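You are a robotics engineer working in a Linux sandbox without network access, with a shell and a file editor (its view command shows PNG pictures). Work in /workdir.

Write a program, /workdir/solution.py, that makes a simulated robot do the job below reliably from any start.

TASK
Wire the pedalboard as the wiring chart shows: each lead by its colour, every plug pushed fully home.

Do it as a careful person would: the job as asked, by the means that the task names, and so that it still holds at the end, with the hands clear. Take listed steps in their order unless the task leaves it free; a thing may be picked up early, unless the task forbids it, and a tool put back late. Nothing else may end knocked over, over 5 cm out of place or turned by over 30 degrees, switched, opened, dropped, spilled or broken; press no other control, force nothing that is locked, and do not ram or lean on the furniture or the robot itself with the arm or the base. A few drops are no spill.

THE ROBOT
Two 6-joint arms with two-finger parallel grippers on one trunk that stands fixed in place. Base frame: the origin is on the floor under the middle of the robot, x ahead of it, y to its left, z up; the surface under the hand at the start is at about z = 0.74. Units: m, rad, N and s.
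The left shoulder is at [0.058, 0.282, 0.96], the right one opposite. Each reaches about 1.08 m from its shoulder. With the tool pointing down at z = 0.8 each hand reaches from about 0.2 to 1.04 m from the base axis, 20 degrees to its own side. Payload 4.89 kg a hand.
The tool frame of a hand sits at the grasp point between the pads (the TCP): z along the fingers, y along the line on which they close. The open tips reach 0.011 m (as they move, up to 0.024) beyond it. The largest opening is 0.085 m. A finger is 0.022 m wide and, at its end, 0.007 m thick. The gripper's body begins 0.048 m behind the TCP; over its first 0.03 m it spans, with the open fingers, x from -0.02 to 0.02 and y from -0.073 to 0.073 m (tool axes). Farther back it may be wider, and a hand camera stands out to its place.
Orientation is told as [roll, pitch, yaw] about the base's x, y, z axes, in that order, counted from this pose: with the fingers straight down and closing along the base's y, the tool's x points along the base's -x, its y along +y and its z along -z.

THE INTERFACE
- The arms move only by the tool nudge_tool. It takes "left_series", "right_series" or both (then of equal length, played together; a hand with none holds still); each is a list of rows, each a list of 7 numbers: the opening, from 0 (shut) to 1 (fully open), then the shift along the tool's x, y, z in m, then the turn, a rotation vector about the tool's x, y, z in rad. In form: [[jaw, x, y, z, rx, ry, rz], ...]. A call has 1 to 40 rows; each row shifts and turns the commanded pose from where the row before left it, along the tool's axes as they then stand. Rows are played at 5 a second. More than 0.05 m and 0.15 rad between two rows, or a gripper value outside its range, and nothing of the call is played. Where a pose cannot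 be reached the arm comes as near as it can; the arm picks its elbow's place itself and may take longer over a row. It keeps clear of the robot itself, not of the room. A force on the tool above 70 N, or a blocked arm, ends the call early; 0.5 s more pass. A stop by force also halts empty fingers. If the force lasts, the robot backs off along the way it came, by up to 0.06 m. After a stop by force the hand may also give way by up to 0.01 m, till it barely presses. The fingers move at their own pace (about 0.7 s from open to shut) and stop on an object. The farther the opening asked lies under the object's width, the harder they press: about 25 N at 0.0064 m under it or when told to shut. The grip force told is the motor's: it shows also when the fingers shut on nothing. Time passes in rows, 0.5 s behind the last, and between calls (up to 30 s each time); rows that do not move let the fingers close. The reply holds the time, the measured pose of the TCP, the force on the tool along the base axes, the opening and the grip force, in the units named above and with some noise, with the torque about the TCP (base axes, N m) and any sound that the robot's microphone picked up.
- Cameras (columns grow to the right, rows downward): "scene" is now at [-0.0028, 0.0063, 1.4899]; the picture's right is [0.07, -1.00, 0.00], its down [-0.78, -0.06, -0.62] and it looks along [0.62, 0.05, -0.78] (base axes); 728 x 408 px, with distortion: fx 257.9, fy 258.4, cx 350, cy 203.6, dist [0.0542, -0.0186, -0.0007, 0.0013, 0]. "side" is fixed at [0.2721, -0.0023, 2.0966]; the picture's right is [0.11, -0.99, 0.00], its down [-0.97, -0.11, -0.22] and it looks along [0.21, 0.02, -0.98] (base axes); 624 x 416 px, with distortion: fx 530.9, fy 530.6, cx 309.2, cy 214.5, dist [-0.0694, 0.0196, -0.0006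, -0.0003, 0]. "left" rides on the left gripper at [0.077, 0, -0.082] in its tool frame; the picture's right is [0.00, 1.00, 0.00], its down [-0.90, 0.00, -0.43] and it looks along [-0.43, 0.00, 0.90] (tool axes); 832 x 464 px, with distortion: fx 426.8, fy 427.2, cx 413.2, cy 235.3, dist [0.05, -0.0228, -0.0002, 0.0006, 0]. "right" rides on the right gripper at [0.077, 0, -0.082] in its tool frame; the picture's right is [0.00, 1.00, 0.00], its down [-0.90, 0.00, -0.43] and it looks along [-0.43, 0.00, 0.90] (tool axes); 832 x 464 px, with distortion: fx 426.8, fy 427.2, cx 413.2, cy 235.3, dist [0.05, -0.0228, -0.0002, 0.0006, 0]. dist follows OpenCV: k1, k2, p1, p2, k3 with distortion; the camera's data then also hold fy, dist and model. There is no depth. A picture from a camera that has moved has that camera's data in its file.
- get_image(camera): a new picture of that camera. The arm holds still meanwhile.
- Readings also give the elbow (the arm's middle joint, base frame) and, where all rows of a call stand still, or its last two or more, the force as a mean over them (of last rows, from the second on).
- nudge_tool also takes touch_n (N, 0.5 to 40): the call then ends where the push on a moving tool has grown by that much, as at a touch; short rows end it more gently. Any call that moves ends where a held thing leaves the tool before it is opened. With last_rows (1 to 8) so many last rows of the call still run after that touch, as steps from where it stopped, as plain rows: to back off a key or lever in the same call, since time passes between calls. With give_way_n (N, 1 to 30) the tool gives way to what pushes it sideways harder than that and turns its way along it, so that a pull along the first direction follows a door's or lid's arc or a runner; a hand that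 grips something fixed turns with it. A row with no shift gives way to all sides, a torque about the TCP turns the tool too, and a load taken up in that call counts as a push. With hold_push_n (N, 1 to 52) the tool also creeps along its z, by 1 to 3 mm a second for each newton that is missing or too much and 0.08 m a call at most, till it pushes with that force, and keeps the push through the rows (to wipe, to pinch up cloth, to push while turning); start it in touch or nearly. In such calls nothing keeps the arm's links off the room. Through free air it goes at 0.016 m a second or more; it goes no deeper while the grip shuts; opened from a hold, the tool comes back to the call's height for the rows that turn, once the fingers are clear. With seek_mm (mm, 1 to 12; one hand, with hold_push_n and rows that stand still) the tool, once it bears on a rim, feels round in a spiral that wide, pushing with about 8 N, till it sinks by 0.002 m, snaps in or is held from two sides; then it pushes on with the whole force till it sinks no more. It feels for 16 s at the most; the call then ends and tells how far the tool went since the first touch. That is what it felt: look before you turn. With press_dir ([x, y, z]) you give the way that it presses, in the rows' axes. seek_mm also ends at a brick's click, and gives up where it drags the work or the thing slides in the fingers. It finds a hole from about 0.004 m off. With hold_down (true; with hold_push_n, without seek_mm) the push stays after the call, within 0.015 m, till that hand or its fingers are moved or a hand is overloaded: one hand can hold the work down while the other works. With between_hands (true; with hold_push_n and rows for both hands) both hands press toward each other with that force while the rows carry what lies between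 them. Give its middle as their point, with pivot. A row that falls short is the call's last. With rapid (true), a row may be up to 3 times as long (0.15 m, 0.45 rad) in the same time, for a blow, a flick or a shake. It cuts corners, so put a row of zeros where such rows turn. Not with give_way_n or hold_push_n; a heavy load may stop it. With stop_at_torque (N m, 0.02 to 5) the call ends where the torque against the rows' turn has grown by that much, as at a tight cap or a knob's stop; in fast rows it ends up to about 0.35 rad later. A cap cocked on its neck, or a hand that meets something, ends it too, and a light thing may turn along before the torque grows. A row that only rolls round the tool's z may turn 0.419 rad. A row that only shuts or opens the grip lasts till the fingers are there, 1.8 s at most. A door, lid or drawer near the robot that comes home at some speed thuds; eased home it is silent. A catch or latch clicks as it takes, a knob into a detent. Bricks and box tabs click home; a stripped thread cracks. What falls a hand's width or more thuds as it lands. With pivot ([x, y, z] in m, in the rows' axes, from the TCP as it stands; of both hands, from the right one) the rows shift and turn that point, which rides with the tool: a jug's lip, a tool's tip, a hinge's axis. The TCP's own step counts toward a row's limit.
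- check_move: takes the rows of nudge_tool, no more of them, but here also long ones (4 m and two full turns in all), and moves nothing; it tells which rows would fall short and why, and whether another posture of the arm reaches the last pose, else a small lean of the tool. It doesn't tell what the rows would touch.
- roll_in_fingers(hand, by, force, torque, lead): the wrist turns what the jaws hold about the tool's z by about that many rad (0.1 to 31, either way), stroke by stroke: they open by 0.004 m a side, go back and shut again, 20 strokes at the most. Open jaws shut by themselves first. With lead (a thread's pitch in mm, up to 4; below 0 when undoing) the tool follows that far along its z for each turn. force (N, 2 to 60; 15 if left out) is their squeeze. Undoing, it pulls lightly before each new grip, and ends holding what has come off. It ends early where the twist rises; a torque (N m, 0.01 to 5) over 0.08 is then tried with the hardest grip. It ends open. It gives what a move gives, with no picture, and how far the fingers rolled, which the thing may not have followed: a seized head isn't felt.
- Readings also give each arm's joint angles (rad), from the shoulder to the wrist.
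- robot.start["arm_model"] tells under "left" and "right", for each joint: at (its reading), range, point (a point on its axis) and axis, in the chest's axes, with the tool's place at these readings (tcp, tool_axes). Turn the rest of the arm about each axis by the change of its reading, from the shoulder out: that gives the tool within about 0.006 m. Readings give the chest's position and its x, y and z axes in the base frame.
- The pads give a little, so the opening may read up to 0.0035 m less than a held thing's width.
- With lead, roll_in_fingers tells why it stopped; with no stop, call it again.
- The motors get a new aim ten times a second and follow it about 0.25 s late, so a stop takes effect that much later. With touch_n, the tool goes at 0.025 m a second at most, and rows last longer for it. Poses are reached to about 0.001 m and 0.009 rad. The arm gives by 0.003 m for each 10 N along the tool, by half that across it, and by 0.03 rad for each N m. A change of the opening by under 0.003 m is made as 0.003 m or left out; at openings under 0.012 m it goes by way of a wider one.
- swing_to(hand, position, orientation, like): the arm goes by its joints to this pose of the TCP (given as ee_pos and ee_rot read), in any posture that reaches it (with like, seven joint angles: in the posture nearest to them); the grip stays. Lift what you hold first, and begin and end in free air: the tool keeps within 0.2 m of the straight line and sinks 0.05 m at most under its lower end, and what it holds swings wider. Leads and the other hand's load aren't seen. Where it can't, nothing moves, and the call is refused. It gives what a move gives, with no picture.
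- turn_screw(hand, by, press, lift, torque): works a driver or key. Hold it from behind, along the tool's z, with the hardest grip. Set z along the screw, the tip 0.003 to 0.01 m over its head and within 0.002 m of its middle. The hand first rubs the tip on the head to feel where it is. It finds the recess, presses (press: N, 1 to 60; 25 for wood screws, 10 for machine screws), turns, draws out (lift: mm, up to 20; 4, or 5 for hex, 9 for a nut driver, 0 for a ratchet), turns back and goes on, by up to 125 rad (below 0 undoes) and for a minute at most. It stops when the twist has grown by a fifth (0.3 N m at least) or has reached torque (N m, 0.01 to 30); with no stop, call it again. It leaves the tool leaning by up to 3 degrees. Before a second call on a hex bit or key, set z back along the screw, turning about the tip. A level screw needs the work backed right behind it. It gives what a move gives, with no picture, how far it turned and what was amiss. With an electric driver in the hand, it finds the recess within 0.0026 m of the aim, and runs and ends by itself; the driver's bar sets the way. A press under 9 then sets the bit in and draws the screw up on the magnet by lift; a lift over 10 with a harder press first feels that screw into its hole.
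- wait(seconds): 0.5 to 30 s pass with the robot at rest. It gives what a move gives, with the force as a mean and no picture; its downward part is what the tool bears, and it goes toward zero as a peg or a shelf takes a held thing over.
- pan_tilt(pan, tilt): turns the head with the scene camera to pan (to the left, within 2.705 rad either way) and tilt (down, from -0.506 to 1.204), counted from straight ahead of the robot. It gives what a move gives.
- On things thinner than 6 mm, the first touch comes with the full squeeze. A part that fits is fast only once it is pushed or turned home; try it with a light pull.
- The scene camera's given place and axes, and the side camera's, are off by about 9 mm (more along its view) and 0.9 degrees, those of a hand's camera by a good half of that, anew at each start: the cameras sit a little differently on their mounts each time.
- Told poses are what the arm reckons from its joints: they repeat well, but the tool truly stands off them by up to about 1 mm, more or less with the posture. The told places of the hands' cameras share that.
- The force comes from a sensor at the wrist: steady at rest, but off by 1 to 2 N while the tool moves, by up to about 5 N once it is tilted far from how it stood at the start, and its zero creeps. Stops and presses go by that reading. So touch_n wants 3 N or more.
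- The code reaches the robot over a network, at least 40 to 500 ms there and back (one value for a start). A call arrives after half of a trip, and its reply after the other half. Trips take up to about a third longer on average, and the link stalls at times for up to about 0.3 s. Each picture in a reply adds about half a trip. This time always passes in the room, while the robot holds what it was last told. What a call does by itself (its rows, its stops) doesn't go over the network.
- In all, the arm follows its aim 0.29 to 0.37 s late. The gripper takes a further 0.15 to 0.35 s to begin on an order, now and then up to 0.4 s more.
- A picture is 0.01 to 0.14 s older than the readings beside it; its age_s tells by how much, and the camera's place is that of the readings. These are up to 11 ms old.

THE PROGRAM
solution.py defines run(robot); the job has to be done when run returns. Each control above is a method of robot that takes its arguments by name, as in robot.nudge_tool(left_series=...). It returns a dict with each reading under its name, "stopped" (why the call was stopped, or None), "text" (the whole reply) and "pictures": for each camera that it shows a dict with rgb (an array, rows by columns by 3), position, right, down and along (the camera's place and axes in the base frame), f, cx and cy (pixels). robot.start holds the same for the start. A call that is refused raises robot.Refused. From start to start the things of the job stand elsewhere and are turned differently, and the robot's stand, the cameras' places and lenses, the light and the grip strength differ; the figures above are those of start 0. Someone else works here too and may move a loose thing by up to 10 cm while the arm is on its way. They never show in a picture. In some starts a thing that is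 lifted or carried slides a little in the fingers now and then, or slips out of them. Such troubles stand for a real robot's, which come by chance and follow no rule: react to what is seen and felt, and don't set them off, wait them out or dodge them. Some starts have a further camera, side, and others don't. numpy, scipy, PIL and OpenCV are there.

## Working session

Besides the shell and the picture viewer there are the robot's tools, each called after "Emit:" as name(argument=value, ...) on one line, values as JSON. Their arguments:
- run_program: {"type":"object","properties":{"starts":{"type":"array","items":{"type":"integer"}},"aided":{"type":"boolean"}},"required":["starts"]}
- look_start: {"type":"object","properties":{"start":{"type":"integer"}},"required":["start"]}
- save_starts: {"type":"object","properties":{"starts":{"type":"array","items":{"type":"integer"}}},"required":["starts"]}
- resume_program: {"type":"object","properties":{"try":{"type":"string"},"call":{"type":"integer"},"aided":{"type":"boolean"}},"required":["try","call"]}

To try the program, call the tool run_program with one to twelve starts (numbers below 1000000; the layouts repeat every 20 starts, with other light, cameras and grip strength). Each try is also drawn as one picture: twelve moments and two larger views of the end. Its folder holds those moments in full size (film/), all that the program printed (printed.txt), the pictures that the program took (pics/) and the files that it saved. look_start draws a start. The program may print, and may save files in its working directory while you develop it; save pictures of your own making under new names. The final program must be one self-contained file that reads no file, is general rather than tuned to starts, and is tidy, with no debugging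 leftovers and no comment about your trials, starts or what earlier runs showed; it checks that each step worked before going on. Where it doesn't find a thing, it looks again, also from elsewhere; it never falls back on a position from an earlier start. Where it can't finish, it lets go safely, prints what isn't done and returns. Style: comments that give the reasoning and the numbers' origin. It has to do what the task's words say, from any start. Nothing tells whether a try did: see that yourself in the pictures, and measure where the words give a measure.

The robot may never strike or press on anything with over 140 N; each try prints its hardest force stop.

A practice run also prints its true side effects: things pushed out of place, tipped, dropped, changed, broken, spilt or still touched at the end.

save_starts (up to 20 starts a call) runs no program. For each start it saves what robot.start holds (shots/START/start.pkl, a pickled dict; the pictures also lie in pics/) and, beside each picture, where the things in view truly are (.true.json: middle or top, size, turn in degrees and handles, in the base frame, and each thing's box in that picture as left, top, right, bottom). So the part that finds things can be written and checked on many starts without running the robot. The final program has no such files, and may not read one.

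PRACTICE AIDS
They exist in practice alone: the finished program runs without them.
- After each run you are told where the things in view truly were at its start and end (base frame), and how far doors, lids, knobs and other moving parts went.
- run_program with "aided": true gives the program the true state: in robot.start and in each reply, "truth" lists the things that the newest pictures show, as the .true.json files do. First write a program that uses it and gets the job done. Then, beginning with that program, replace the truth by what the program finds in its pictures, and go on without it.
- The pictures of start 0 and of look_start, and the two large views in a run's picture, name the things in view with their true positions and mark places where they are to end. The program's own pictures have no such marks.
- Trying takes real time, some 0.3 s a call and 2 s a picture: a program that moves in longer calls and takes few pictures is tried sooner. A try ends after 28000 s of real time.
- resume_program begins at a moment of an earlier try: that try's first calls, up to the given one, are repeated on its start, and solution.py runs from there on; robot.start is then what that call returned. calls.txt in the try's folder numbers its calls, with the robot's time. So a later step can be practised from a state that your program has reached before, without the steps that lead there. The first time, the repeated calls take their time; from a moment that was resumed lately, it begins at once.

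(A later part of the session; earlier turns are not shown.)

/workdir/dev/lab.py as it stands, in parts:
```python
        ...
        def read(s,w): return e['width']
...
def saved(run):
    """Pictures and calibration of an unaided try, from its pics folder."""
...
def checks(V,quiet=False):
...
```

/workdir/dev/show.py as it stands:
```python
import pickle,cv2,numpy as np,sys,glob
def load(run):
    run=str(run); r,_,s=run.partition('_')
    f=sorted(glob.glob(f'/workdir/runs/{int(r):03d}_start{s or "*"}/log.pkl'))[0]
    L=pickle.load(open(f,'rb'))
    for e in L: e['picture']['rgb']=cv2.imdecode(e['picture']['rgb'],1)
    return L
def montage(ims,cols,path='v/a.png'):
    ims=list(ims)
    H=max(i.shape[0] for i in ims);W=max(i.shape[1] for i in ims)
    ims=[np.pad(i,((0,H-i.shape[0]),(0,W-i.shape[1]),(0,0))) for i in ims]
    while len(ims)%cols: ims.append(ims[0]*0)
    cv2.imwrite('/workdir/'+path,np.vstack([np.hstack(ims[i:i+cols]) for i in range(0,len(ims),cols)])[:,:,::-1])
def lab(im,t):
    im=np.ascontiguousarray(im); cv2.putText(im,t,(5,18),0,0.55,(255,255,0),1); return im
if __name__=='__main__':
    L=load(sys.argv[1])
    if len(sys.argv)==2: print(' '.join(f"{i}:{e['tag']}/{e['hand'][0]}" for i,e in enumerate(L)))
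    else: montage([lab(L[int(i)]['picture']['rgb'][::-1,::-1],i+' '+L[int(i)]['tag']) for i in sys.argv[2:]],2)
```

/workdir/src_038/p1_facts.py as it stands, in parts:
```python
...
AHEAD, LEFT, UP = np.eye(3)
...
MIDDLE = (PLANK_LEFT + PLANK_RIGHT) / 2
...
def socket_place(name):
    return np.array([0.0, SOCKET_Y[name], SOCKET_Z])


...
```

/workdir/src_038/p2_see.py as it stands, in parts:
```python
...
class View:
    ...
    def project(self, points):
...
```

Emit:
run_program(starts=[520146,83586,961008,147772,632802,275323,808545,419269,56790,733131,394514,170056])

```text
start 520146: the program ran to its end; ended at 819 s after 467 calls; force stops 0; side effects: none; picture: runs/038_start520146/film.png
truly, at the start (base frame, m): yellow lead middle [0.618, 0.361, 0.743]; yellow plug middle [0.726, 0.419, 0.746], turned -91.0 degrees; yellow plug middle [0.724, 0.299, 0.746], turned -91.0 degrees; red lead middle [0.541, -0.027, 0.744]; red plug middle [0.625, 0.072, 0.747], turned -67.0 degrees; red plug middle [0.672, -0.036, 0.747], turned -69.0 degrees; white lead middle [0.618, -0.021, 0.743]; white plug middle [0.731, 0.026, 0.746], turned -96.0 degrees; white plug middle [0.717, -0.091, 0.746], turned -95.0 degrees; blue lead middle [0.638, -0.285, 0.743]; blue plug middle [0.722, -0.184, 0.747], turned -67.0 degrees; blue plug middle [0.768, -0.295, 0.747], turned -67.0 degrees
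truly, at the end (base frame, m): yellow lead middle [0.665, 0.193, 0.76]; yellow plug middle [0.77, 0.23, 0.78], turned -90.0 degrees; yellow plug middle [0.77, 0.157, 0.781], turned -90.0 degrees; red lead middle [0.674, 0.154, 0.767]; red plug middle [0.776, 0.27, 0.781], turned -90.0 degrees; red plug middle [0.776, 0.039, 0.781], turned -90.0 degrees; white lead middle [0.665, 0.056, 0.761]; white plug middle [0.77, 0.109, 0.781], turned -90.0 degrees; white plug middle [0.77, 0.0, 0.781], turned -91.0 degrees; blue lead middle [0.661, -0.08, 0.761]; blue plug middle [0.776, -0.039, 0.781], turned -90.0 degrees; blue plug middle [0.776, -0.123, 0.781], turned -90.0 degrees; flannel middle [0.718, -0.652, 0.764], its own corners [[0.757, -0.652, 0.741], [0.712, -0.742, 0.741], [0.688, -0.685, 0.741], [0.706, -0.507, 0.741]], 23% lying open
All eight plugs are home.

start 83586: the program ran to its end; ended at 762 s after 457 calls; force stops 0; side effects: none; picture: runs/038_start83586/film.png
truly, at the start (base frame, m): yellow lead middle [0.618, 0.361, 0.743]; yellow plug middle [0.726, 0.419, 0.746], turned -91.0 degrees; yellow plug middle [0.724, 0.299, 0.746], turned -91.0 degrees; red lead middle [0.541, -0.027, 0.744]; red plug middle [0.625, 0.072, 0.747], turned -67.0 degrees; red plug middle [0.672, -0.036, 0.747], turned -69.0 degrees; white lead middle [0.618, -0.021, 0.743]; white plug middle [0.731, 0.026, 0.746], turned -96.0 degrees; white plug middle [0.717, -0.091, 0.746], turned -95.0 degrees; blue lead middle [0.638, -0.285, 0.743]; blue plug middle [0.722, -0.184, 0.747], turned -67.0 degrees; blue plug middle [0.768, -0.295, 0.747], turned -67.0 degrees
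truly, at the end (base frame, m): yellow lead middle [0.665, 0.194, 0.76]; yellow plug middle [0.77, 0.23, 0.781], turned -90.0 degrees; yellow plug middle [0.77, 0.157, 0.781], turned -90.0 degrees; red lead middle [0.674, 0.154, 0.766]; red plug middle [0.776, 0.27, 0.781], turned -90.0 degrees; red plug middle [0.776, 0.039, 0.781], turned -90.0 degrees; white lead middle [0.665, 0.056, 0.76]; white plug middle [0.77, 0.109, 0.781], turned -90.0 degrees; white plug middle [0.77, 0.0, 0.781], turned -90.0 degrees; blue lead middle [0.661, -0.081, 0.761]; blue plug middle [0.776, -0.039, 0.781], turned -90.0 degrees; blue plug middle [0.776, -0.123, 0.781], turned -90.0 degrees; flannel middle [0.718, -0.652, 0.764], its own corners [[0.757, -0.652, 0.741], [0.712, -0.742, 0.741], [0.688, -0.685, 0.741], [0.706, -0.507, 0.741]], 23% lying open
All eight plugs are home.

start 961008: the program ran to its end; ended at 826 s after 468 calls; force stops 0; side effects: none; picture: runs/038_start961008/film.png
truly, at the start (base frame, m): yellow lead middle [0.639, 0.133, 0.743]; yellow plug middle [0.694, 0.242, 0.746], turned -56.0 degrees; yellow plug middle [0.761, 0.142, 0.746], turned -56.0 degrees; red lead middle [0.642, -0.152, 0.743]; red plug middle [0.743, -0.067, 0.747], turned -78.0 degrees; red plug middle [0.769, -0.185, 0.747], turned -78.0 degrees; white lead middle [0.68, -0.205, 0.744]; white plug middle [0.776, -0.129, 0.746], turned -81.0 degrees; white plug middle [0.795, -0.248, 0.746], turned -82.0 degrees; blue lead middle [0.553, -0.266, 0.74]; blue plug middle [0.652, -0.181, 0.747], turned -77.0 degrees; blue plug middle [0.68, -0.296, 0.747], turned -76.0 degrees
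truly, at the end (base frame, m): yellow lead middle [0.715, 0.046, 0.76]; yellow plug middle [0.82, 0.08, 0.781], turned -90.0 degrees; yellow plug middle [0.82, 0.007, 0.781], turned -90.0 degrees; red lead middle [0.724, 0.003, 0.765]; red plug middle [0.826, 0.12, 0.781], turned -90.0 degrees; red plug middle [0.826, -0.111, 0.781], turned -90.0 degrees; white lead middle [0.715, -0.095, 0.761]; white plug middle [0.82, -0.041, 0.781], turned -91.0 degrees; white plug middle [0.82, -0.15, 0.781], turned -90.0 degrees; blue lead middle [0.711, -0.233, 0.76]; blue plug middle [0.826, -0.189, 0.781], turned -90.0 degrees; blue plug middle [0.826, -0.273, 0.781], turned -90.0 degrees
All eight plugs are home.

start 147772: the program ran to its end; ended at 902 s after 461 calls; force stops 0; side effects: none; picture: runs/038_start147772/film.png
truly, at the start (base frame, m): yellow lead middle [0.607, 0.113, 0.743]; yellow plug middle [0.723, 0.153, 0.746], turned -100.0 degrees; yellow plug middle [0.702, 0.036, 0.746], turned -101.0 degrees; red lead middle [0.663, 0.054, 0.743]; red plug middle [0.784, 0.103, 0.747], turned -95.0 degrees; red plug middle [0.773, -0.016, 0.747], turned -95.0 degrees; white lead middle [0.681, -0.149, 0.744]; white plug middle [0.765, -0.06, 0.746], turned -72.0 degrees; white plug middle [0.801, -0.175, 0.746], turned -73.0 degrees; blue lead middle [0.631, -0.248, 0.743]; blue plug middle [0.762, -0.251, 0.747], turned -120.0 degrees; blue plug middle [0.705, -0.357, 0.747], turned -120.0 degrees
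truly, at the end (base frame, m): yellow lead middle [0.765, 0.096, 0.761]; yellow plug middle [0.87, 0.13, 0.781], turned -90.0 degrees; yellow plug middle [0.87, 0.057, 0.781], turned -90.0 degrees; red lead middle [0.776, 0.055, 0.759]; red plug middle [0.876, 0.17, 0.781], turned -90.0 degrees; red plug middle [0.876, -0.061, 0.781], turned -90.0 degrees; white lead middle [0.768, -0.062, 0.762]; white plug middle [0.87, 0.009, 0.781], turned -90.0 degrees; white plug middle [0.869, -0.1, 0.78], turned -89.0 degrees; blue lead middle [0.761, -0.174, 0.76]; blue plug middle [0.876, -0.139, 0.781], turned -90.0 degrees; blue plug middle [0.876, -0.223, 0.781], turned -90.0 degrees
All eight plugs are home.

start 632802: the program ran to its end; ended at 708 s after 434 calls; force stops 0; side effects: none; picture: runs/038_start632802/film.png
truly, at the start (base frame, m): yellow lead middle [0.576, 0.215, 0.742]; yellow plug middle [0.696, 0.239, 0.746], turned -108.0 degrees; yellow plug middle [0.659, 0.126, 0.746], turned -108.0 degrees; red lead middle [0.652, 0.022, 0.744]; red plug middle [0.77, 0.082, 0.747], turned -89.0 degrees; red plug middle [0.768, -0.038, 0.747], turned -91.0 degrees; white lead middle [0.685, -0.073, 0.743]; white plug middle [0.787, -0.006, 0.746], turned -86.0 degrees; white plug middle [0.796, -0.125, 0.746], turned -86.0 degrees; blue lead middle [0.629, -0.207, 0.743]; blue plug middle [0.7, -0.097, 0.747], turned -59.0 degrees; blue plug middle [0.76, -0.2, 0.747], turned -60.0 degrees
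truly, at the end (base frame, m): yellow lead middle [0.715, 0.144, 0.76]; yellow plug middle [0.82, 0.18, 0.781], turned -90.0 degrees; yellow plug middle [0.82, 0.107, 0.781], turned -90.0 degrees; red lead middle [0.724, 0.105, 0.766]; red plug middle [0.826, 0.22, 0.781], turned -90.0 degrees; red plug middle [0.826, -0.011, 0.781], turned -90.0 degrees; white lead middle [0.715, 0.003, 0.76]; white plug middle [0.82, 0.059, 0.781], turned -90.0 degrees; white plug middle [0.82, -0.05, 0.781], turned -90.0 degrees; blue lead middle [0.711, -0.131, 0.761]; blue plug middle [0.826, -0.089, 0.781], turned -90.0 degrees; blue plug middle [0.826, -0.173, 0.781], turned -90.0 degrees
All eight plugs are home.

start 275323: the program ran to its end; ended at 723 s after 439 calls; force stops 0; side effects: none; picture: runs/038_start275323/film.png
truly, at the start (base frame, m): yellow lead middle [0.472, -0.028, 0.742]; yellow plug middle [0.535, 0.082, 0.746], turned -58.0 degrees; yellow plug middle [0.59, -0.023, 0.746], turned -57.0 degrees; red lead middle [0.499, -0.016, 0.744]; red plug middle [0.617, 0.037, 0.747], turned -92.0 degrees; red plug middle [0.613, -0.081, 0.747], turned -94.0 degrees; white lead middle [0.509, -0.152, 0.743]; white plug middle [0.627, -0.12, 0.746], turned -104.0 degrees; white plug middle [0.598, -0.236, 0.746], turned -104.0 degrees; blue lead middle [0.554, -0.365, 0.743]; blue plug middle [0.671, -0.306, 0.747], turned -91.0 degrees; blue plug middle [0.67, -0.426, 0.747], turned -91.0 degrees
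truly, at the end (base frame, m): yellow lead middle [0.615, 0.039, 0.761]; yellow plug middle [0.72, 0.08, 0.781], turned -91.0 degrees; yellow plug middle [0.72, 0.007, 0.781], turned -90.0 degrees; red lead middle [0.625, 0.004, 0.764]; red plug middle [0.726, 0.12, 0.781], turned -90.0 degrees; red plug middle [0.726, -0.111, 0.781], turned -90.0 degrees; white lead middle [0.615, -0.094, 0.761]; white plug middle [0.72, -0.041, 0.781], turned -90.0 degrees; white plug middle [0.72, -0.15, 0.781], turned -90.0 degrees; blue lead middle [0.611, -0.231, 0.761]; blue plug middle [0.726, -0.189, 0.781], turned -90.0 degrees; blue plug middle [0.726, -0.273, 0.781], turned -90.0 degrees
All eight plugs are home.

start 808545: the program ran to its end; ended at 735 s after 428 calls; force stops 0; side effects: none; picture: runs/038_start808545/film.png
truly, at the start (base frame, m): yellow lead middle [0.452, 0.432, 0.743]; yellow plug middle [0.573, 0.412, 0.746], turned -129.0 degrees; yellow plug middle [0.498, 0.318, 0.746], turned -129.0 degrees; red lead middle [0.452, 0.185, 0.743]; red plug middle [0.572, 0.238, 0.747], turned -93.0 degrees; red plug middle [0.566, 0.118, 0.747], turned -94.0 degrees; white lead middle [0.462, 0.16, 0.744]; white plug middle [0.583, 0.18, 0.746], turned -110.0 degrees; white plug middle [0.542, 0.068, 0.746], turned -110.0 degrees; blue lead middle [0.42, -0.094, 0.742]; blue plug middle [0.531, -0.025, 0.747], turned -85.0 degrees; blue plug middle [0.541, -0.143, 0.747], turned -85.0 degrees
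truly, at the end (base frame, m): yellow lead middle [0.565, 0.241, 0.761]; yellow plug middle [0.67, 0.28, 0.781], turned -90.0 degrees; yellow plug middle [0.67, 0.207, 0.781], turned -90.0 degrees; red lead middle [0.576, 0.205, 0.759]; red plug middle [0.676, 0.32, 0.781], turned -90.0 degrees; red plug middle [0.676, 0.089, 0.781], turned -90.0 degrees; white lead middle [0.565, 0.103, 0.76]; white plug middle [0.67, 0.159, 0.781], turned -90.0 degrees; white plug middle [0.67, 0.05, 0.781], turned -90.0 degrees; blue lead middle [0.561, -0.03, 0.76]; blue plug middle [0.676, 0.011, 0.781], turned -90.0 degrees; blue plug middle [0.676, -0.073, 0.781], turned -90.0 degrees; flannel middle [0.618, -0.602, 0.764], its own corners [[0.657, -0.602, 0.741], [0.612, -0.692, 0.741], [0.588, -0.635, 0.741], [0.606, -0.457, 0.741]], 23% lying open
All eight plugs are home.

start 419269: the program ran to its end; ended at 669 s after 432 calls; force stops 0; side effects: none; picture: runs/038_start419269/film.png
truly, at the start (base frame, m): yellow lead middle [0.388, 0.077, 0.737]; yellow plug middle [0.461, 0.18, 0.746], turned -65.0 degrees; yellow plug middle [0.509, 0.058, 0.746], turned -67.0 degrees; red lead middle [0.491, 0.074, 0.743]; red plug middle [0.611, 0.126, 0.747], turned -94.0 degrees; red plug middle [0.603, 0.006, 0.747], turned -94.0 degrees; white lead middle [0.523, -0.112, 0.743]; white plug middle [0.642, -0.083, 0.746], turned -105.0 degrees; white plug middle [0.61, -0.198, 0.746], turned -105.0 degrees; blue lead middle [0.468, -0.324, 0.743]; blue plug middle [0.587, -0.268, 0.747], turned -92.0 degrees; blue plug middle [0.583, -0.388, 0.747], turned -92.0 degrees; wiring chart middle [0.905, -0.047, 0.885], turned -92.0 degrees
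truly, at the end (base frame, m): yellow lead middle [0.565, 0.094, 0.76]; yellow plug middle [0.67, 0.13, 0.781], turned -90.0 degrees; yellow plug middle [0.67, 0.057, 0.781], turned -90.0 degrees; red lead middle [0.574, 0.055, 0.765]; red plug middle [0.676, 0.17, 0.781], turned -90.0 degrees; red plug middle [0.676, -0.061, 0.781], turned -90.0 degrees; white lead middle [0.565, -0.041, 0.761]; white plug middle [0.67, 0.009, 0.781], turned -91.0 degrees; white plug middle [0.67, -0.1, 0.781], turned -90.0 degrees; blue lead middle [0.561, -0.181, 0.761]; blue plug middle [0.676, -0.139, 0.781], turned -90.0 degrees; blue plug middle [0.676, -0.223, 0.781], turned -90.0 degrees; flannel middle [0.618, -0.752, 0.764], its own corners [[0.657, -0.751, 0.741], [0.612, -0.841, 0.741], [0.588, -0.784, 0.741], [0.606, -0.607, 0.741]], 23% lying open
All eight plugs are home.

start 56790: the program ran to its end; ended at 848 s after 426 calls; force stops 0; side effects: none; picture: runs/038_start56790/film.png
truly, at the start (base frame, m): yellow lead middle [0.546, 0.272, 0.74]; yellow plug middle [0.65, 0.337, 0.746], turned -87.0 degrees; yellow plug middle [0.655, 0.218, 0.746], turned -87.0 degrees; red lead middle [0.656, 0.116, 0.743]; red plug middle [0.775, 0.171, 0.747], turned -93.0 degrees; red plug middle [0.77, 0.051, 0.747], turned -93.0 degrees; white lead middle [0.612, 0.043, 0.744]; white plug middle [0.704, 0.122, 0.746], turned -77.0 degrees; white plug middle [0.728, 0.006, 0.746], turned -79.0 degrees; blue lead middle [0.624, -0.193, 0.743]; blue plug middle [0.751, -0.158, 0.747], turned -102.0 degrees; blue plug middle [0.726, -0.276, 0.747], turned -102.0 degrees
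truly, at the end (base frame, m): yellow lead middle [0.715, 0.191, 0.762]; yellow plug middle [0.82, 0.23, 0.781], turned -90.0 degrees; yellow plug middle [0.82, 0.157, 0.781], turned -90.0 degrees; red lead middle [0.726, 0.155, 0.76]; red plug middle [0.826, 0.27, 0.781], turned -90.0 degrees; red plug middle [0.826, 0.039, 0.781], turned -90.0 degrees; white lead middle [0.715, 0.056, 0.761]; white plug middle [0.82, 0.109, 0.781], turned -90.0 degrees; white plug middle [0.82, 0.0, 0.781], turned -90.0 degrees; blue lead middle [0.711, -0.081, 0.761]; blue plug middle [0.826, -0.039, 0.781], turned -90.0 degrees; blue plug middle [0.826, -0.123, 0.781], turned -90.0 degrees; flannel middle [0.768, -0.652, 0.764], its own corners [[0.807, -0.652, 0.741], [0.762, -0.742, 0.741], [0.738, -0.685, 0.741], [0.756, -0.507, 0.741]], 23% lying open
All eight plugs are home.

start 733131: the program ran to its end; ended at 719 s after 427 calls; force stops 0; side effects: none; picture: runs/038_start733131/film.png
truly, at the start (base frame, m): yellow lead middle [0.728, 0.432, 0.743]; yellow plug middle [0.85, 0.426, 0.746], turned -122.0 degrees; yellow plug middle [0.786, 0.324, 0.746], turned -122.0 degrees; red lead middle [0.707, 0.185, 0.744]; red plug middle [0.815, 0.258, 0.747], turned -83.0 degrees; red plug middle [0.831, 0.139, 0.747], turned -84.0 degrees; white lead middle [0.716, 0.145, 0.743]; white plug middle [0.835, 0.181, 0.746], turned -103.0 degrees; white plug middle [0.804, 0.063, 0.746], turned -103.0 degrees; blue lead middle [0.708, -0.192, 0.743]; blue plug middle [0.818, -0.122, 0.747], turned -85.0 degrees; blue plug middle [0.829, -0.241, 0.747], turned -85.0 degrees
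truly, at the end (base frame, m): yellow lead middle [0.765, 0.242, 0.762]; yellow plug middle [0.87, 0.28, 0.781], turned -90.0 degrees; yellow plug middle [0.87, 0.207, 0.781], turned -90.0 degrees; red lead middle [0.775, 0.205, 0.763]; red plug middle [0.876, 0.32, 0.781], turned -90.0 degrees; red plug middle [0.876, 0.089, 0.781], turned -90.0 degrees; white lead middle [0.765, 0.103, 0.76]; white plug middle [0.87, 0.159, 0.781], turned -90.0 degrees; white plug middle [0.87, 0.05, 0.781], turned -90.0 degrees; blue lead middle [0.761, -0.031, 0.761]; blue plug middle [0.876, 0.011, 0.781], turned -90.0 degrees; blue plug middle [0.876, -0.073, 0.781], turned -90.0 degrees
All eight plugs are home.

start 394514: the program ran to its end; ended at 690 s after 434 calls; force stops 0; side effects: none; picture: runs/038_start394514/film.png
truly, at the start (base frame, m): yellow lead middle [0.598, 0.342, 0.743]; yellow plug middle [0.72, 0.35, 0.746], turned -116.0 degrees; yellow plug middle [0.668, 0.242, 0.746], turned -116.0 degrees; red lead middle [0.525, 0.101, 0.744]; red plug middle [0.634, 0.172, 0.747], turned -83.0 degrees; red plug middle [0.649, 0.055, 0.747], turned -87.0 degrees; white lead middle [0.554, 0.036, 0.743]; white plug middle [0.654, 0.107, 0.746], turned -84.0 degrees; white plug middle [0.667, -0.012, 0.746], turned -84.0 degrees; blue lead middle [0.479, -0.234, 0.742]; blue plug middle [0.602, -0.189, 0.747], turned -97.0 degrees; blue plug middle [0.587, -0.307, 0.747], turned -97.0 degrees
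truly, at the end (base frame, m): yellow lead middle [0.615, 0.141, 0.762]; yellow plug middle [0.72, 0.18, 0.781], turned -90.0 degrees; yellow plug middle [0.72, 0.107, 0.781], turned -90.0 degrees; red lead middle [0.625, 0.105, 0.764]; red plug middle [0.726, 0.22, 0.781], turned -90.0 degrees; red plug middle [0.726, -0.011, 0.781], turned -90.0 degrees; white lead middle [0.615, 0.003, 0.76]; white plug middle [0.72, 0.059, 0.781], turned -90.0 degrees; white plug middle [0.72, -0.05, 0.781], turned -90.0 degrees; blue lead middle [0.611, -0.13, 0.761]; blue plug middle [0.726, -0.089, 0.781], turned -90.0 degrees; blue plug middle [0.726, -0.173, 0.781], turned -90.0 degrees; flannel middle [0.668, -0.702, 0.764], its own corners [[0.707, -0.702, 0.741], [0.662, -0.792, 0.741], [0.638, -0.735, 0.741], [0.656, -0.557, 0.741]], 23% lying open
All eight plugs are home.

start 170056: the program ran to its end; ended at 685 s after 429 calls; force stops 0; side effects: none; picture: runs/038_start170056/film.png
truly, at the start (base frame, m): yellow lead middle [0.693, 0.316, 0.743]; yellow plug middle [0.816, 0.311, 0.746], turned -122.0 degrees; yellow plug middle [0.752, 0.209, 0.746], turned -122.0 degrees; red lead middle [0.629, 0.043, 0.743]; red plug middle [0.733, 0.123, 0.747], turned -80.0 degrees; red plug middle [0.754, 0.005, 0.747], turned -80.0 degrees; white lead middle [0.652, -0.174, 0.744]; white plug middle [0.706, -0.075, 0.746], turned -52.0 degrees; white plug middle [0.78, -0.169, 0.746], turned -52.0 degrees; blue lead middle [0.579, -0.125, 0.742]; blue plug middle [0.708, -0.15, 0.747], turned -128.0 degrees; blue plug middle [0.634, -0.244, 0.747], turned -128.0 degrees
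truly, at the end (base frame, m): yellow lead middle [0.715, 0.091, 0.761]; yellow plug middle [0.82, 0.13, 0.781], turned -90.0 degrees; yellow plug middle [0.82, 0.057, 0.781], turned -90.0 degrees; red lead middle [0.726, 0.055, 0.76]; red plug middle [0.826, 0.17, 0.781], turned -90.0 degrees; red plug middle [0.826, -0.061, 0.781], turned -90.0 degrees; white lead middle [0.718, -0.03, 0.762]; white plug middle [0.82, 0.009, 0.781], turned -90.0 degrees; white plug middle [0.82, -0.1, 0.781], turned -90.0 degrees; blue lead middle [0.711, -0.183, 0.761]; blue plug middle [0.826, -0.139, 0.781], turned -90.0 degrees; blue plug middle [0.826, -0.223, 0.781], turned -90.0 degrees
All eight plugs are home.
```

```bash
cd /workdir; cat > /tmp/d.py <<'E'
exec(open('/workdir/dev/lab.py').read())
import os
from multiprocessing import Pool
def one(run):
    V=saved(run); c=checks(V)
    ims=[]
    if run.endswith(('147772','520146')):
        ns=sorted(V)[-4:]; s='DRIVE 18 V' if run.endswith('147772') else 'TUNER 9 V'
        for n in ns:
            v=V[n]
            if (v.camera.place[1]>MIDDLE)==(s=='TUNER 9 V'):
                u=v.project(socket_place(s)-0.012*AHEAD).astype(int)
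                ims.append(lab(cv2.resize(v.rgb[u[1]-50:u[1]+50,u[0]-110:u[0]+110][::-1,::-1],None,fx=3,fy=3,interpolation=cv2.INTER_CUBIC),run[9:]+' '+s))
    return run,c,ims
runs=sorted(os.path.basename(d) for d in glob.glob(f'/workdir/runs/{sys.argv[1]}_*'))
with Pool(4) as P: R=P.map(one,runs)
for run,c,ims in R:
    d=np.array([v[0] for v in c.values()]); lev=np.r_[[np.median(d[:4])]*4,[np.median(d[4:])]*4]
    print(run[9:].ljust(7),'short',np.round(lev-d,1),'askew',np.array([np.hypot(v[1],v[2]) for v in c.values()]))
ims=sum((r[2] for r in R),[])
if ims: montage(ims,2)
E
OMP_NUM_THREADS=1 python3 /tmp/d.py 038
```

```text
147772  short [ 0.1  0.  -0.  -0.1 -0.   0.6  0.  -0.3] askew [0.5 0.7 0.5 0.2 0.1 1.9 0.7 1.4]
170056  short [ 0.   0.  -0.1 -0.   0.   0.2 -0.  -0.2] askew [0.4 0.3 0.1 0.9 0.4 0.5 1.  1.2]
275323  short [ 0.  -0.  -0.2  0.   0.   0.2 -0.  -0.1] askew [0.4 1.9 0.2 0.6 0.1 1.6 0.3 0.7]
394514  short [ 0.1  0.  -0.2 -0.   0.   0.2 -0.  -0.3] askew [0.5 1.1 0.7 0.4 0.3 1.5 0.4 0.3]
419269  short [ 0.1  0.  -0.1 -0.  -0.   0.3  0.  -0.3] askew [0.8 1.  0.3 1.3 0.4 1.6 0.5 0.5]
520146  short [ 0.   0.3 -0.1 -0.   0.   0.2 -0.  -0.3] askew [0.8 1.4 0.7 1.  0.6 2.5 0.1 0.2]
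56790   short [ 0.1  0.1 -0.1 -0.1 -0.1  0.2  0.1 -0.1] askew [0.4 0.4 0.4 0.7 0.3 0.8 0.3 0.7]
632802  short [ 0.   0.1 -0.  -0.1  0.   0.3 -0.  -0.4] askew [0.5 0.6 0.6 1.  0.4 1.4 0.8 0.4]
733131  short [ 0.   0.  -0.2 -0.  -0.   0.2  0.  -0.2] askew [1.5 1.3 0.7 2.1 0.2 1.  0.3 0.9]
808545  short [ 0.  -0.   0.  -0.  -0.1  0.2  0.1 -0.1] askew [0.5 0.4 0.5 1.7 0.5 1.3 0.5 1.7]
83586   short [ 0.1  0.  -0.  -0.  -0.   0.3  0.  -0.2] askew [0.4 0.7 0.6 1.2 0.2 0.4 0.1 0.8]
961008  short [-0.   0.  -0.1  0.1 -0.   0.3  0.  -0.1] askew [0.9 0.6 0.2 1.3 0.5 0.6 0.6 0.6]
```

View /workdir/v/a.png

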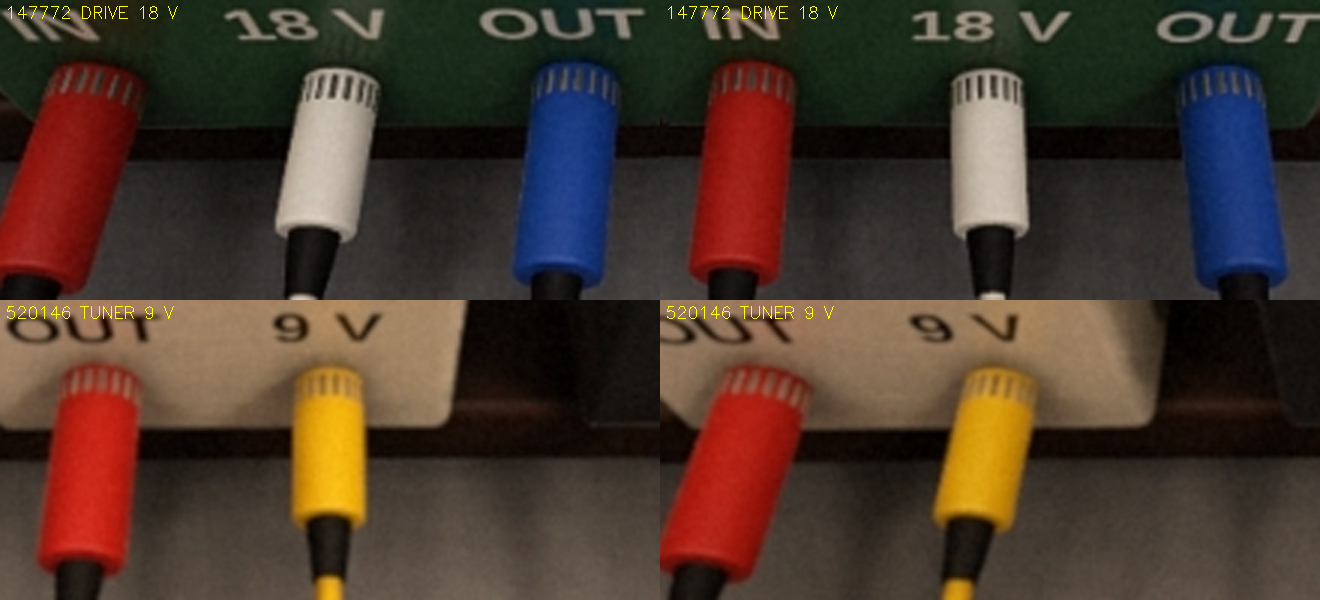

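Emit:
run_program(starts=[640200,27481,915364,333007,488893,762115,104937,859658,236579,571426,698247,450312])

```text
start 640200: the program ran to its end; ended at 706 s after 462 calls; force stops 0; side effects: none; picture: runs/039_start640200/film.png
truly, at the start (base frame, m): yellow lead middle [0.537, 0.137, 0.743]; yellow plug middle [0.645, 0.197, 0.746], turned -90.0 degrees; yellow plug middle [0.642, 0.077, 0.746], turned -91.0 degrees; red lead middle [0.49, 0.078, 0.744]; red plug middle [0.609, 0.139, 0.747], turned -84.0 degrees; red plug middle [0.606, 0.021, 0.747], turned -91.0 degrees; white lead middle [0.448, 0.072, 0.745]; white plug middle [0.567, 0.099, 0.746], turned -106.0 degrees; white plug middle [0.533, -0.02, 0.746], turned -111.0 degrees; blue lead middle [0.503, -0.178, 0.743]; blue plug middle [0.61, -0.102, 0.747], turned -82.0 degrees; blue plug middle [0.626, -0.221, 0.747], turned -82.0 degrees
truly, at the end (base frame, m): yellow lead middle [0.565, 0.138, 0.76]; yellow plug middle [0.67, 0.18, 0.781], turned -90.0 degrees; yellow plug middle [0.67, 0.107, 0.781], turned -90.0 degrees; red lead middle [0.574, 0.106, 0.766]; red plug middle [0.676, 0.22, 0.781], turned -90.0 degrees; red plug middle [0.676, -0.011, 0.781], turned -90.0 degrees; white lead middle [0.565, 0.003, 0.762]; white plug middle [0.67, 0.059, 0.781], turned -90.0 degrees; white plug middle [0.67, -0.05, 0.781], turned -90.0 degrees; blue lead middle [0.561, -0.132, 0.761]; blue plug middle [0.676, -0.089, 0.781], turned -90.0 degrees; blue plug middle [0.676, -0.173, 0.781], turned -90.0 degrees; flannel middle [0.618, -0.702, 0.764], its own corners [[0.657, -0.702, 0.741], [0.612, -0.792, 0.741], [0.588, -0.735, 0.741], [0.606, -0.557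, 0.741]], 23% lying open
All eight plugs are home.

start 27481: the program ran to its end; ended at 751 s after 422 calls; force stops 0; side effects: none; picture: runs/039_start27481/film.png
truly, at the start (base frame, m): yellow lead middle [0.567, 0.175, 0.742]; yellow plug middle [0.628, 0.281, 0.746], turned -59.0 degrees; yellow plug middle [0.689, 0.178, 0.746], turned -59.0 degrees; red lead middle [0.655, 0.078, 0.743]; red plug middle [0.776, 0.128, 0.747], turned -95.0 degrees; red plug middle [0.766, 0.009, 0.747], turned -95.0 degrees; white lead middle [0.617, -0.083, 0.743]; white plug middle [0.73, -0.034, 0.746], turned -96.0 degrees; white plug middle [0.717, -0.154, 0.746], turned -96.0 degrees; blue lead middle [0.625, -0.15, 0.744]; blue plug middle [0.743, -0.1, 0.747], turned -94.0 degrees; blue plug middle [0.739, -0.22, 0.747], turned -95.0 degrees
truly, at the end (base frame, m): yellow lead middle [0.715, 0.141, 0.761]; yellow plug middle [0.82, 0.18, 0.781], turned -90.0 degrees; yellow plug middle [0.82, 0.107, 0.781], turned -90.0 degrees; red lead middle [0.726, 0.105, 0.759]; red plug middle [0.826, 0.22, 0.781], turned -90.0 degrees; red plug middle [0.826, -0.011, 0.781], turned -90.0 degrees; white lead middle [0.719, -0.013, 0.761]; white plug middle [0.82, 0.059, 0.781], turned -90.0 degrees; white plug middle [0.82, -0.05, 0.781], turned -90.0 degrees; blue lead middle [0.711, -0.126, 0.762]; blue plug middle [0.826, -0.089, 0.781], turned -90.0 degrees; blue plug middle [0.826, -0.173, 0.781], turned -90.0 degrees
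All eight plugs are home.

start 915364: the program ran to its end; ended at 727 s after 430 calls; force stops 0; side effects: none; picture: runs/039_start915364/film.png
truly, at the start (base frame, m): yellow lead middle [0.652, -0.006, 0.744]; yellow plug middle [0.719, 0.09, 0.746], turned -69.0 degrees; yellow plug middle [0.78, -0.016, 0.746], turned -65.0 degrees; red lead middle [0.641, -0.013, 0.743]; red plug middle [0.759, 0.049, 0.747], turned -87.0 degrees; red plug middle [0.757, -0.071, 0.747], turned -88.0 degrees; white lead middle [0.611, -0.142, 0.743]; white plug middle [0.729, -0.108, 0.746], turned -103.0 degrees; white plug middle [0.701, -0.225, 0.746], turned -103.0 degrees; blue lead middle [0.668, -0.35, 0.743]; blue plug middle [0.779, -0.28, 0.747], turned -85.0 degrees; blue plug middle [0.79, -0.4, 0.747], turned -85.0 degrees
truly, at the end (base frame, m): yellow lead middle [0.715, 0.048, 0.761]; yellow plug middle [0.82, 0.08, 0.781], turned -90.0 degrees; yellow plug middle [0.82, 0.007, 0.781], turned -90.0 degrees; red lead middle [0.726, -0.001, 0.765]; red plug middle [0.826, 0.12, 0.781], turned -90.0 degrees; red plug middle [0.826, -0.111, 0.781], turned -90.0 degrees; white lead middle [0.715, -0.097, 0.76]; white plug middle [0.82, -0.041, 0.781], turned -90.0 degrees; white plug middle [0.82, -0.15, 0.781], turned -90.0 degrees; blue lead middle [0.711, -0.231, 0.761]; blue plug middle [0.826, -0.189, 0.781], turned -90.0 degrees; blue plug middle [0.826, -0.273, 0.781], turned -90.0 degrees
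All eight plugs are home.

start 333007: the program ran to its end; ended at 802 s after 445 calls; force stops 0; side effects: none; picture: runs/039_start333007/film.png
truly, at the start (base frame, m): yellow lead middle [0.717, 0.341, 0.743]; yellow plug middle [0.837, 0.366, 0.746], turned -108.0 degrees; yellow plug middle [0.8, 0.251, 0.746], turned -108.0 degrees; red lead middle [0.69, -0.063, 0.744]; red plug middle [0.779, 0.034, 0.747], turned -67.0 degrees; red plug middle [0.819, -0.077, 0.747], turned -71.0 degrees; white lead middle [0.712, 0.046, 0.743]; white plug middle [0.817, 0.112, 0.746], turned -86.0 degrees; white plug middle [0.819, -0.008, 0.746], turned -86.0 degrees; blue lead middle [0.657, -0.255, 0.743]; blue plug middle [0.781, -0.213, 0.747], turned -99.0 degrees; blue plug middle [0.763, -0.332, 0.747], turned -99.0 degrees
truly, at the end (base frame, m): yellow lead middle [0.765, 0.141, 0.761]; yellow plug middle [0.87, 0.18, 0.781], turned -90.0 degrees; yellow plug middle [0.87, 0.107, 0.781], turned -90.0 degrees; red lead middle [0.776, 0.105, 0.76]; red plug middle [0.876, 0.22, 0.781], turned -90.0 degrees; red plug middle [0.876, -0.011, 0.781], turned -90.0 degrees; white lead middle [0.765, 0.005, 0.761]; white plug middle [0.87, 0.059, 0.781], turned -90.0 degrees; white plug middle [0.87, -0.05, 0.781], turned -90.0 degrees; blue lead middle [0.761, -0.13, 0.76]; blue plug middle [0.876, -0.089, 0.781], turned -90.0 degrees; blue plug middle [0.876, -0.173, 0.781], turned -90.0 degrees
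All eight plugs are home.

start 488893: the program ran to its end; ended at 678 s after 426 calls; force stops 0; side effects: none; picture: runs/039_start488893/film.png
truly, at the start (base frame, m): yellow lead middle [0.607, 0.247, 0.744]; yellow plug middle [0.726, 0.268, 0.746], turned -109.0 degrees; yellow plug middle [0.692, 0.159, 0.746], turned -109.0 degrees; red lead middle [0.649, 0.202, 0.743]; red plug middle [0.777, 0.184, 0.747], turned -127.0 degrees; red plug middle [0.711, 0.084, 0.747], turned -125.0 degrees; white lead middle [0.64, -0.014, 0.743]; white plug middle [0.756, 0.023, 0.746], turned -102.0 degrees; white plug middle [0.731, -0.095, 0.746], turned -102.0 degrees; blue lead middle [0.64, -0.218, 0.743]; blue plug middle [0.768, -0.188, 0.747], turned -104.0 degrees; blue plug middle [0.738, -0.305, 0.747], turned -104.0 degrees
truly, at the end (base frame, m): yellow lead middle [0.716, 0.182, 0.759]; yellow plug middle [0.82, 0.23, 0.781], turned -90.0 degrees; yellow plug middle [0.82, 0.157, 0.781], turned -90.0 degrees; red lead middle [0.724, 0.154, 0.765]; red plug middle [0.826, 0.27, 0.781], turned -90.0 degrees; red plug middle [0.826, 0.039, 0.781], turned -90.0 degrees; white lead middle [0.715, 0.054, 0.762]; white plug middle [0.82, 0.109, 0.781], turned -90.0 degrees; white plug middle [0.82, 0.0, 0.781], turned -90.0 degrees; blue lead middle [0.711, -0.08, 0.761]; blue plug middle [0.826, -0.039, 0.781], turned -90.0 degrees; blue plug middle [0.826, -0.123, 0.781], turned -90.0 degrees; flannel middle [0.768, -0.652, 0.764], its own corners [[0.807, -0.652, 0.741], [0.762, -0.742, 0.741], [0.738, -0.685, 0.741], [0.756, -0.507, 0.741]], 23% lying open
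All eight plugs are home.

start 762115: the program ran to its end; ended at 660 s after 422 calls; force stops 0; side effects: none; picture: runs/039_start762115/film.png
truly, at the start (base frame, m): yellow lead middle [0.493, 0.154, 0.744]; yellow plug middle [0.612, 0.18, 0.746], turned -107.0 degrees; yellow plug middle [0.578, 0.065, 0.746], turned -109.0 degrees; red lead middle [0.562, 0.065, 0.743]; red plug middle [0.683, 0.114, 0.747], turned -95.0 degrees; red plug middle [0.673, -0.005, 0.747], turned -95.0 degrees; white lead middle [0.488, -0.04, 0.743]; white plug middle [0.596, 0.021, 0.746], turned -89.0 degrees; white plug middle [0.593, -0.102, 0.746], turned -91.0 degrees; blue lead middle [0.556, -0.223, 0.743]; blue plug middle [0.67, -0.157, 0.747], turned -87.0 degrees; blue plug middle [0.676, -0.276, 0.747], turned -87.0 degrees; wiring chart middle [0.951, -0.008, 0.885], turned -90.0 degrees
truly, at the end (base frame, m): yellow lead middle [0.615, 0.091, 0.761]; yellow plug middle [0.72, 0.13, 0.781], turned -90.0 degrees; yellow plug middle [0.72, 0.057, 0.781], turned -90.0 degrees; red lead middle [0.626, 0.054, 0.76]; red plug middle [0.726, 0.17, 0.781], turned -90.0 degrees; red plug middle [0.726, -0.061, 0.781], turned -90.0 degrees; white lead middle [0.615, -0.044, 0.76]; white plug middle [0.72, 0.009, 0.781], turned -90.0 degrees; white plug middle [0.72, -0.1, 0.781], turned -90.0 degrees; blue lead middle [0.611, -0.18, 0.761]; blue plug middle [0.726, -0.139, 0.781], turned -90.0 degrees; blue plug middle [0.726, -0.223, 0.781], turned -90.0 degrees; flannel middle [0.668, -0.752, 0.764], its own corners [[0.707, -0.752, 0.741], [0.662, -0.842, 0.741], [0.638, -0.785, 0.741], [0.656, -0.607, 0.741]], 23% lying open
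All eight plugs are home.

start 104937: the program ran to its end; ended at 658 s after 420 calls; force stops 0; side effects: none; picture: runs/039_start104937/film.png
truly, at the start (base frame, m): yellow lead middle [0.599, 0.266, 0.743]; yellow plug middle [0.68, 0.358, 0.746], turned -71.0 degrees; yellow plug middle [0.719, 0.244, 0.746], turned -71.0 degrees; red lead middle [0.604, 0.116, 0.743]; red plug middle [0.719, 0.178, 0.747], turned -89.0 degrees; red plug middle [0.721, 0.058, 0.747], turned -89.0 degrees; white lead middle [0.57, 0.052, 0.744]; white plug middle [0.664, 0.13, 0.746], turned -79.0 degrees; white plug middle [0.686, 0.013, 0.746], turned -80.0 degrees; blue lead middle [0.558, -0.152, 0.743]; blue plug middle [0.657, -0.066, 0.747], turned -76.0 degrees; blue plug middle [0.686, -0.182, 0.747], turned -76.0 degrees
truly, at the end (base frame, m): yellow lead middle [0.665, 0.191, 0.761]; yellow plug middle [0.77, 0.23, 0.781], turned -90.0 degrees; yellow plug middle [0.77, 0.157, 0.781], turned -90.0 degrees; red lead middle [0.675, 0.156, 0.764]; red plug middle [0.776, 0.27, 0.781], turned -90.0 degrees; red plug middle [0.776, 0.039, 0.781], turned -90.0 degrees; white lead middle [0.665, 0.056, 0.761]; white plug middle [0.77, 0.109, 0.781], turned -90.0 degrees; white plug middle [0.77, 0.0, 0.781], turned -90.0 degrees; blue lead middle [0.661, -0.08, 0.761]; blue plug middle [0.776, -0.039, 0.781], turned -90.0 degrees; blue plug middle [0.776, -0.123, 0.781], turned -90.0 degrees; flannel middle [0.718, -0.652, 0.764], its own corners [[0.757, -0.652, 0.741], [0.712, -0.742, 0.741], [0.688, -0.685, 0.741], [0.706, -0.507, 0.741]], 23% lying open
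All eight plugs are home.

start 859658: the program ran to its end; ended at 779 s after 432 calls; force stops 0; side effects: none; picture: runs/039_start859658/film.png
truly, at the start (base frame, m): yellow lead middle [0.523, 0.235, 0.743]; yellow plug middle [0.633, 0.29, 0.746], turned -93.0 degrees; yellow plug middle [0.627, 0.17, 0.746], turned -93.0 degrees; red lead middle [0.485, 0.061, 0.744]; red plug middle [0.613, 0.088, 0.747], turned -105.0 degrees; red plug middle [0.582, -0.028, 0.747], turned -107.0 degrees; white lead middle [0.558, 0.002, 0.743]; white plug middle [0.674, 0.042, 0.746], turned -100.0 degrees; white plug middle [0.652, -0.076, 0.746], turned -101.0 degrees; blue lead middle [0.572, -0.261, 0.743]; blue plug middle [0.651, -0.157, 0.747], turned -65.0 degrees; blue plug middle [0.703, -0.265, 0.747], turned -65.0 degrees
truly, at the end (base frame, m): yellow lead middle [0.615, 0.192, 0.76]; yellow plug middle [0.72, 0.23, 0.781], turned -90.0 degrees; yellow plug middle [0.72, 0.157, 0.781], turned -90.0 degrees; red lead middle [0.626, 0.148, 0.767]; red plug middle [0.726, 0.27, 0.781], turned -90.0 degrees; red plug middle [0.726, 0.039, 0.781], turned -90.0 degrees; white lead middle [0.615, 0.053, 0.759]; white plug middle [0.719, 0.109, 0.78], turned -90.0 degrees; white plug middle [0.72, 0.0, 0.781], turned -90.0 degrees; blue lead middle [0.611, -0.08, 0.76]; blue plug middle [0.726, -0.039, 0.781], turned -90.0 degrees; blue plug middle [0.726, -0.123, 0.781], turned -90.0 degrees; flannel middle [0.668, -0.652, 0.764], its own corners [[0.707, -0.651, 0.741], [0.662, -0.741, 0.741], [0.638, -0.684, 0.741], [0.656, -0.507, 0.741]], 23% lying open
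All eight plugs are home.

start 236579: the program ran to its end; ended at 846 s after 489 calls; force stops 0; side effects: none; picture: runs/039_start236579/film.png
truly, at the start (base frame, m): yellow lead middle [0.479, 0.259, 0.743]; yellow plug middle [0.572, 0.34, 0.746], turned -78.0 degrees; yellow plug middle [0.596, 0.222, 0.746], turned -78.0 degrees; red lead middle [0.48, 0.098, 0.743]; red plug middle [0.608, 0.135, 0.747], turned -101.0 degrees; red plug middle [0.579, 0.018, 0.747], turned -98.0 degrees; white lead middle [0.444, -0.002, 0.744]; white plug middle [0.547, 0.065, 0.746], turned -86.0 degrees; white plug middle [0.555, -0.054, 0.746], turned -86.0 degrees; blue lead middle [0.512, -0.238, 0.743]; blue plug middle [0.629, -0.178, 0.747], turned -90.0 degrees; blue plug middle [0.629, -0.298, 0.747], turned -90.0 degrees
truly, at the end (base frame, m): yellow lead middle [0.565, 0.145, 0.761]; yellow plug middle [0.67, 0.18, 0.781], turned -90.0 degrees; yellow plug middle [0.67, 0.107, 0.781], turned -90.0 degrees; red lead middle [0.575, 0.105, 0.763]; red plug middle [0.676, 0.22, 0.781], turned -90.0 degrees; red plug middle [0.676, -0.011, 0.781], turned -90.0 degrees; white lead middle [0.565, 0.006, 0.76]; white plug middle [0.67, 0.059, 0.781], turned -90.0 degrees; white plug middle [0.67, -0.05, 0.781], turned -90.0 degrees; blue lead middle [0.561, -0.132, 0.761]; blue plug middle [0.676, -0.089, 0.781], turned -90.0 degrees; blue plug middle [0.676, -0.173, 0.781], turned -90.0 degrees; flannel middle [0.618, -0.702, 0.764], its own corners [[0.657, -0.702, 0.741], [0.612, -0.792, 0.741], [0.588, -0.735, 0.741], [0.606, -0.557, 0.741]], 23% lying open
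All eight plugs are home.

start 571426: the program ran to its end; ended at 791 s after 468 calls; force stops 0; side effects: none; picture: runs/039_start571426/film.png
truly, at the start (base frame, m): yellow lead middle [0.618, 0.361, 0.743]; yellow plug middle [0.726, 0.419, 0.746], turned -91.0 degrees; yellow plug middle [0.724, 0.299, 0.746], turned -91.0 degrees; red lead middle [0.541, -0.027, 0.744]; red plug middle [0.625, 0.072, 0.747], turned -67.0 degrees; red plug middle [0.672, -0.036, 0.747], turned -69.0 degrees; white lead middle [0.618, -0.021, 0.743]; white plug middle [0.731, 0.026, 0.746], turned -96.0 degrees; white plug middle [0.717, -0.091, 0.746], turned -95.0 degrees; blue lead middle [0.638, -0.285, 0.743]; blue plug middle [0.722, -0.184, 0.747], turned -67.0 degrees; blue plug middle [0.768, -0.295, 0.747], turned -67.0 degrees
truly, at the end (base frame, m): yellow lead middle [0.665, 0.192, 0.76]; yellow plug middle [0.77, 0.23, 0.781], turned -90.0 degrees; yellow plug middle [0.77, 0.157, 0.781], turned -90.0 degrees; red lead middle [0.674, 0.154, 0.767]; red plug middle [0.776, 0.27, 0.781], turned -90.0 degrees; red plug middle [0.776, 0.039, 0.781], turned -90.0 degrees; white lead middle [0.665, 0.056, 0.761]; white plug middle [0.77, 0.109, 0.781], turned -90.0 degrees; white plug middle [0.77, 0.0, 0.781], turned -90.0 degrees; blue lead middle [0.661, -0.08, 0.761]; blue plug middle [0.776, -0.039, 0.781], turned -90.0 degrees; blue plug middle [0.776, -0.123, 0.781], turned -90.0 degrees; flannel middle [0.718, -0.652, 0.764], its own corners [[0.757, -0.652, 0.741], [0.712, -0.742, 0.741], [0.688, -0.685, 0.741], [0.706, -0.507, 0.741]], 23% lying open
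All eight plugs are home.

start 698247: the program ran to its end; ended at 801 s after 437 calls; force stops 0; side effects: none; picture: runs/039_start698247/film.png
truly, at the start (base frame, m): yellow lead middle [0.717, 0.341, 0.743]; yellow plug middle [0.837, 0.366, 0.746], turned -108.0 degrees; yellow plug middle [0.8, 0.251, 0.746], turned -108.0 degrees; red lead middle [0.69, -0.063, 0.744]; red plug middle [0.779, 0.034, 0.747], turned -67.0 degrees; red plug middle [0.819, -0.077, 0.747], turned -71.0 degrees; white lead middle [0.712, 0.046, 0.743]; white plug middle [0.817, 0.112, 0.746], turned -86.0 degrees; white plug middle [0.819, -0.008, 0.746], turned -86.0 degrees; blue lead middle [0.657, -0.255, 0.743]; blue plug middle [0.781, -0.213, 0.747], turned -99.0 degrees; blue plug middle [0.763, -0.332, 0.747], turned -99.0 degrees
truly, at the end (base frame, m): yellow lead middle [0.765, 0.142, 0.761]; yellow plug middle [0.87, 0.18, 0.781], turned -90.0 degrees; yellow plug middle [0.87, 0.107, 0.781], turned -90.0 degrees; red lead middle [0.776, 0.105, 0.76]; red plug middle [0.876, 0.22, 0.781], turned -90.0 degrees; red plug middle [0.876, -0.011, 0.781], turned -90.0 degrees; white lead middle [0.765, 0.005, 0.761]; white plug middle [0.87, 0.059, 0.781], turned -90.0 degrees; white plug middle [0.87, -0.05, 0.781], turned -90.0 degrees; blue lead middle [0.761, -0.131, 0.761]; blue plug middle [0.876, -0.089, 0.781], turned -90.0 degrees; blue plug middle [0.876, -0.173, 0.781], turned -90.0 degrees
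All eight plugs are home.

start 450312: the program ran to its end; ended at 841 s after 519 calls; force stops 0; side effects: none; picture: runs/039_start450312/film.png
truly, at the start (base frame, m): yellow lead middle [0.607, 0.113, 0.743]; yellow plug middle [0.723, 0.153, 0.746], turned -100.0 degrees; yellow plug middle [0.702, 0.036, 0.746], turned -101.0 degrees; red lead middle [0.663, 0.054, 0.743]; red plug middle [0.784, 0.103, 0.747], turned -95.0 degrees; red plug middle [0.773, -0.017, 0.747], turned -95.0 degrees; white lead middle [0.681, -0.15, 0.744]; white plug middle [0.765, -0.06, 0.746], turned -72.0 degrees; white plug middle [0.801, -0.176, 0.746], turned -73.0 degrees; blue lead middle [0.631, -0.248, 0.743]; blue plug middle [0.762, -0.251, 0.747], turned -120.0 degrees; blue plug middle [0.705, -0.358, 0.747], turned -120.0 degrees
truly, at the end (base frame, m): yellow lead middle [0.765, 0.095, 0.761]; yellow plug middle [0.87, 0.13, 0.781], turned -90.0 degrees; yellow plug middle [0.87, 0.057, 0.781], turned -90.0 degrees; red lead middle [0.776, 0.055, 0.759]; red plug middle [0.876, 0.17, 0.781], turned -90.0 degrees; red plug middle [0.876, -0.061, 0.781], turned -90.0 degrees; white lead middle [0.767, -0.059, 0.762]; white plug middle [0.87, 0.009, 0.781], turned -90.0 degrees; white plug middle [0.869, -0.101, 0.78], turned -87.0 degrees; blue lead middle [0.762, -0.169, 0.76]; blue plug middle [0.876, -0.139, 0.781], turned -90.0 degrees; blue plug middle [0.876, -0.223, 0.781], turned -90.0 degrees
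DRIVE OUT: the fingers did not close on the body alone
All eight plugs are home.
```

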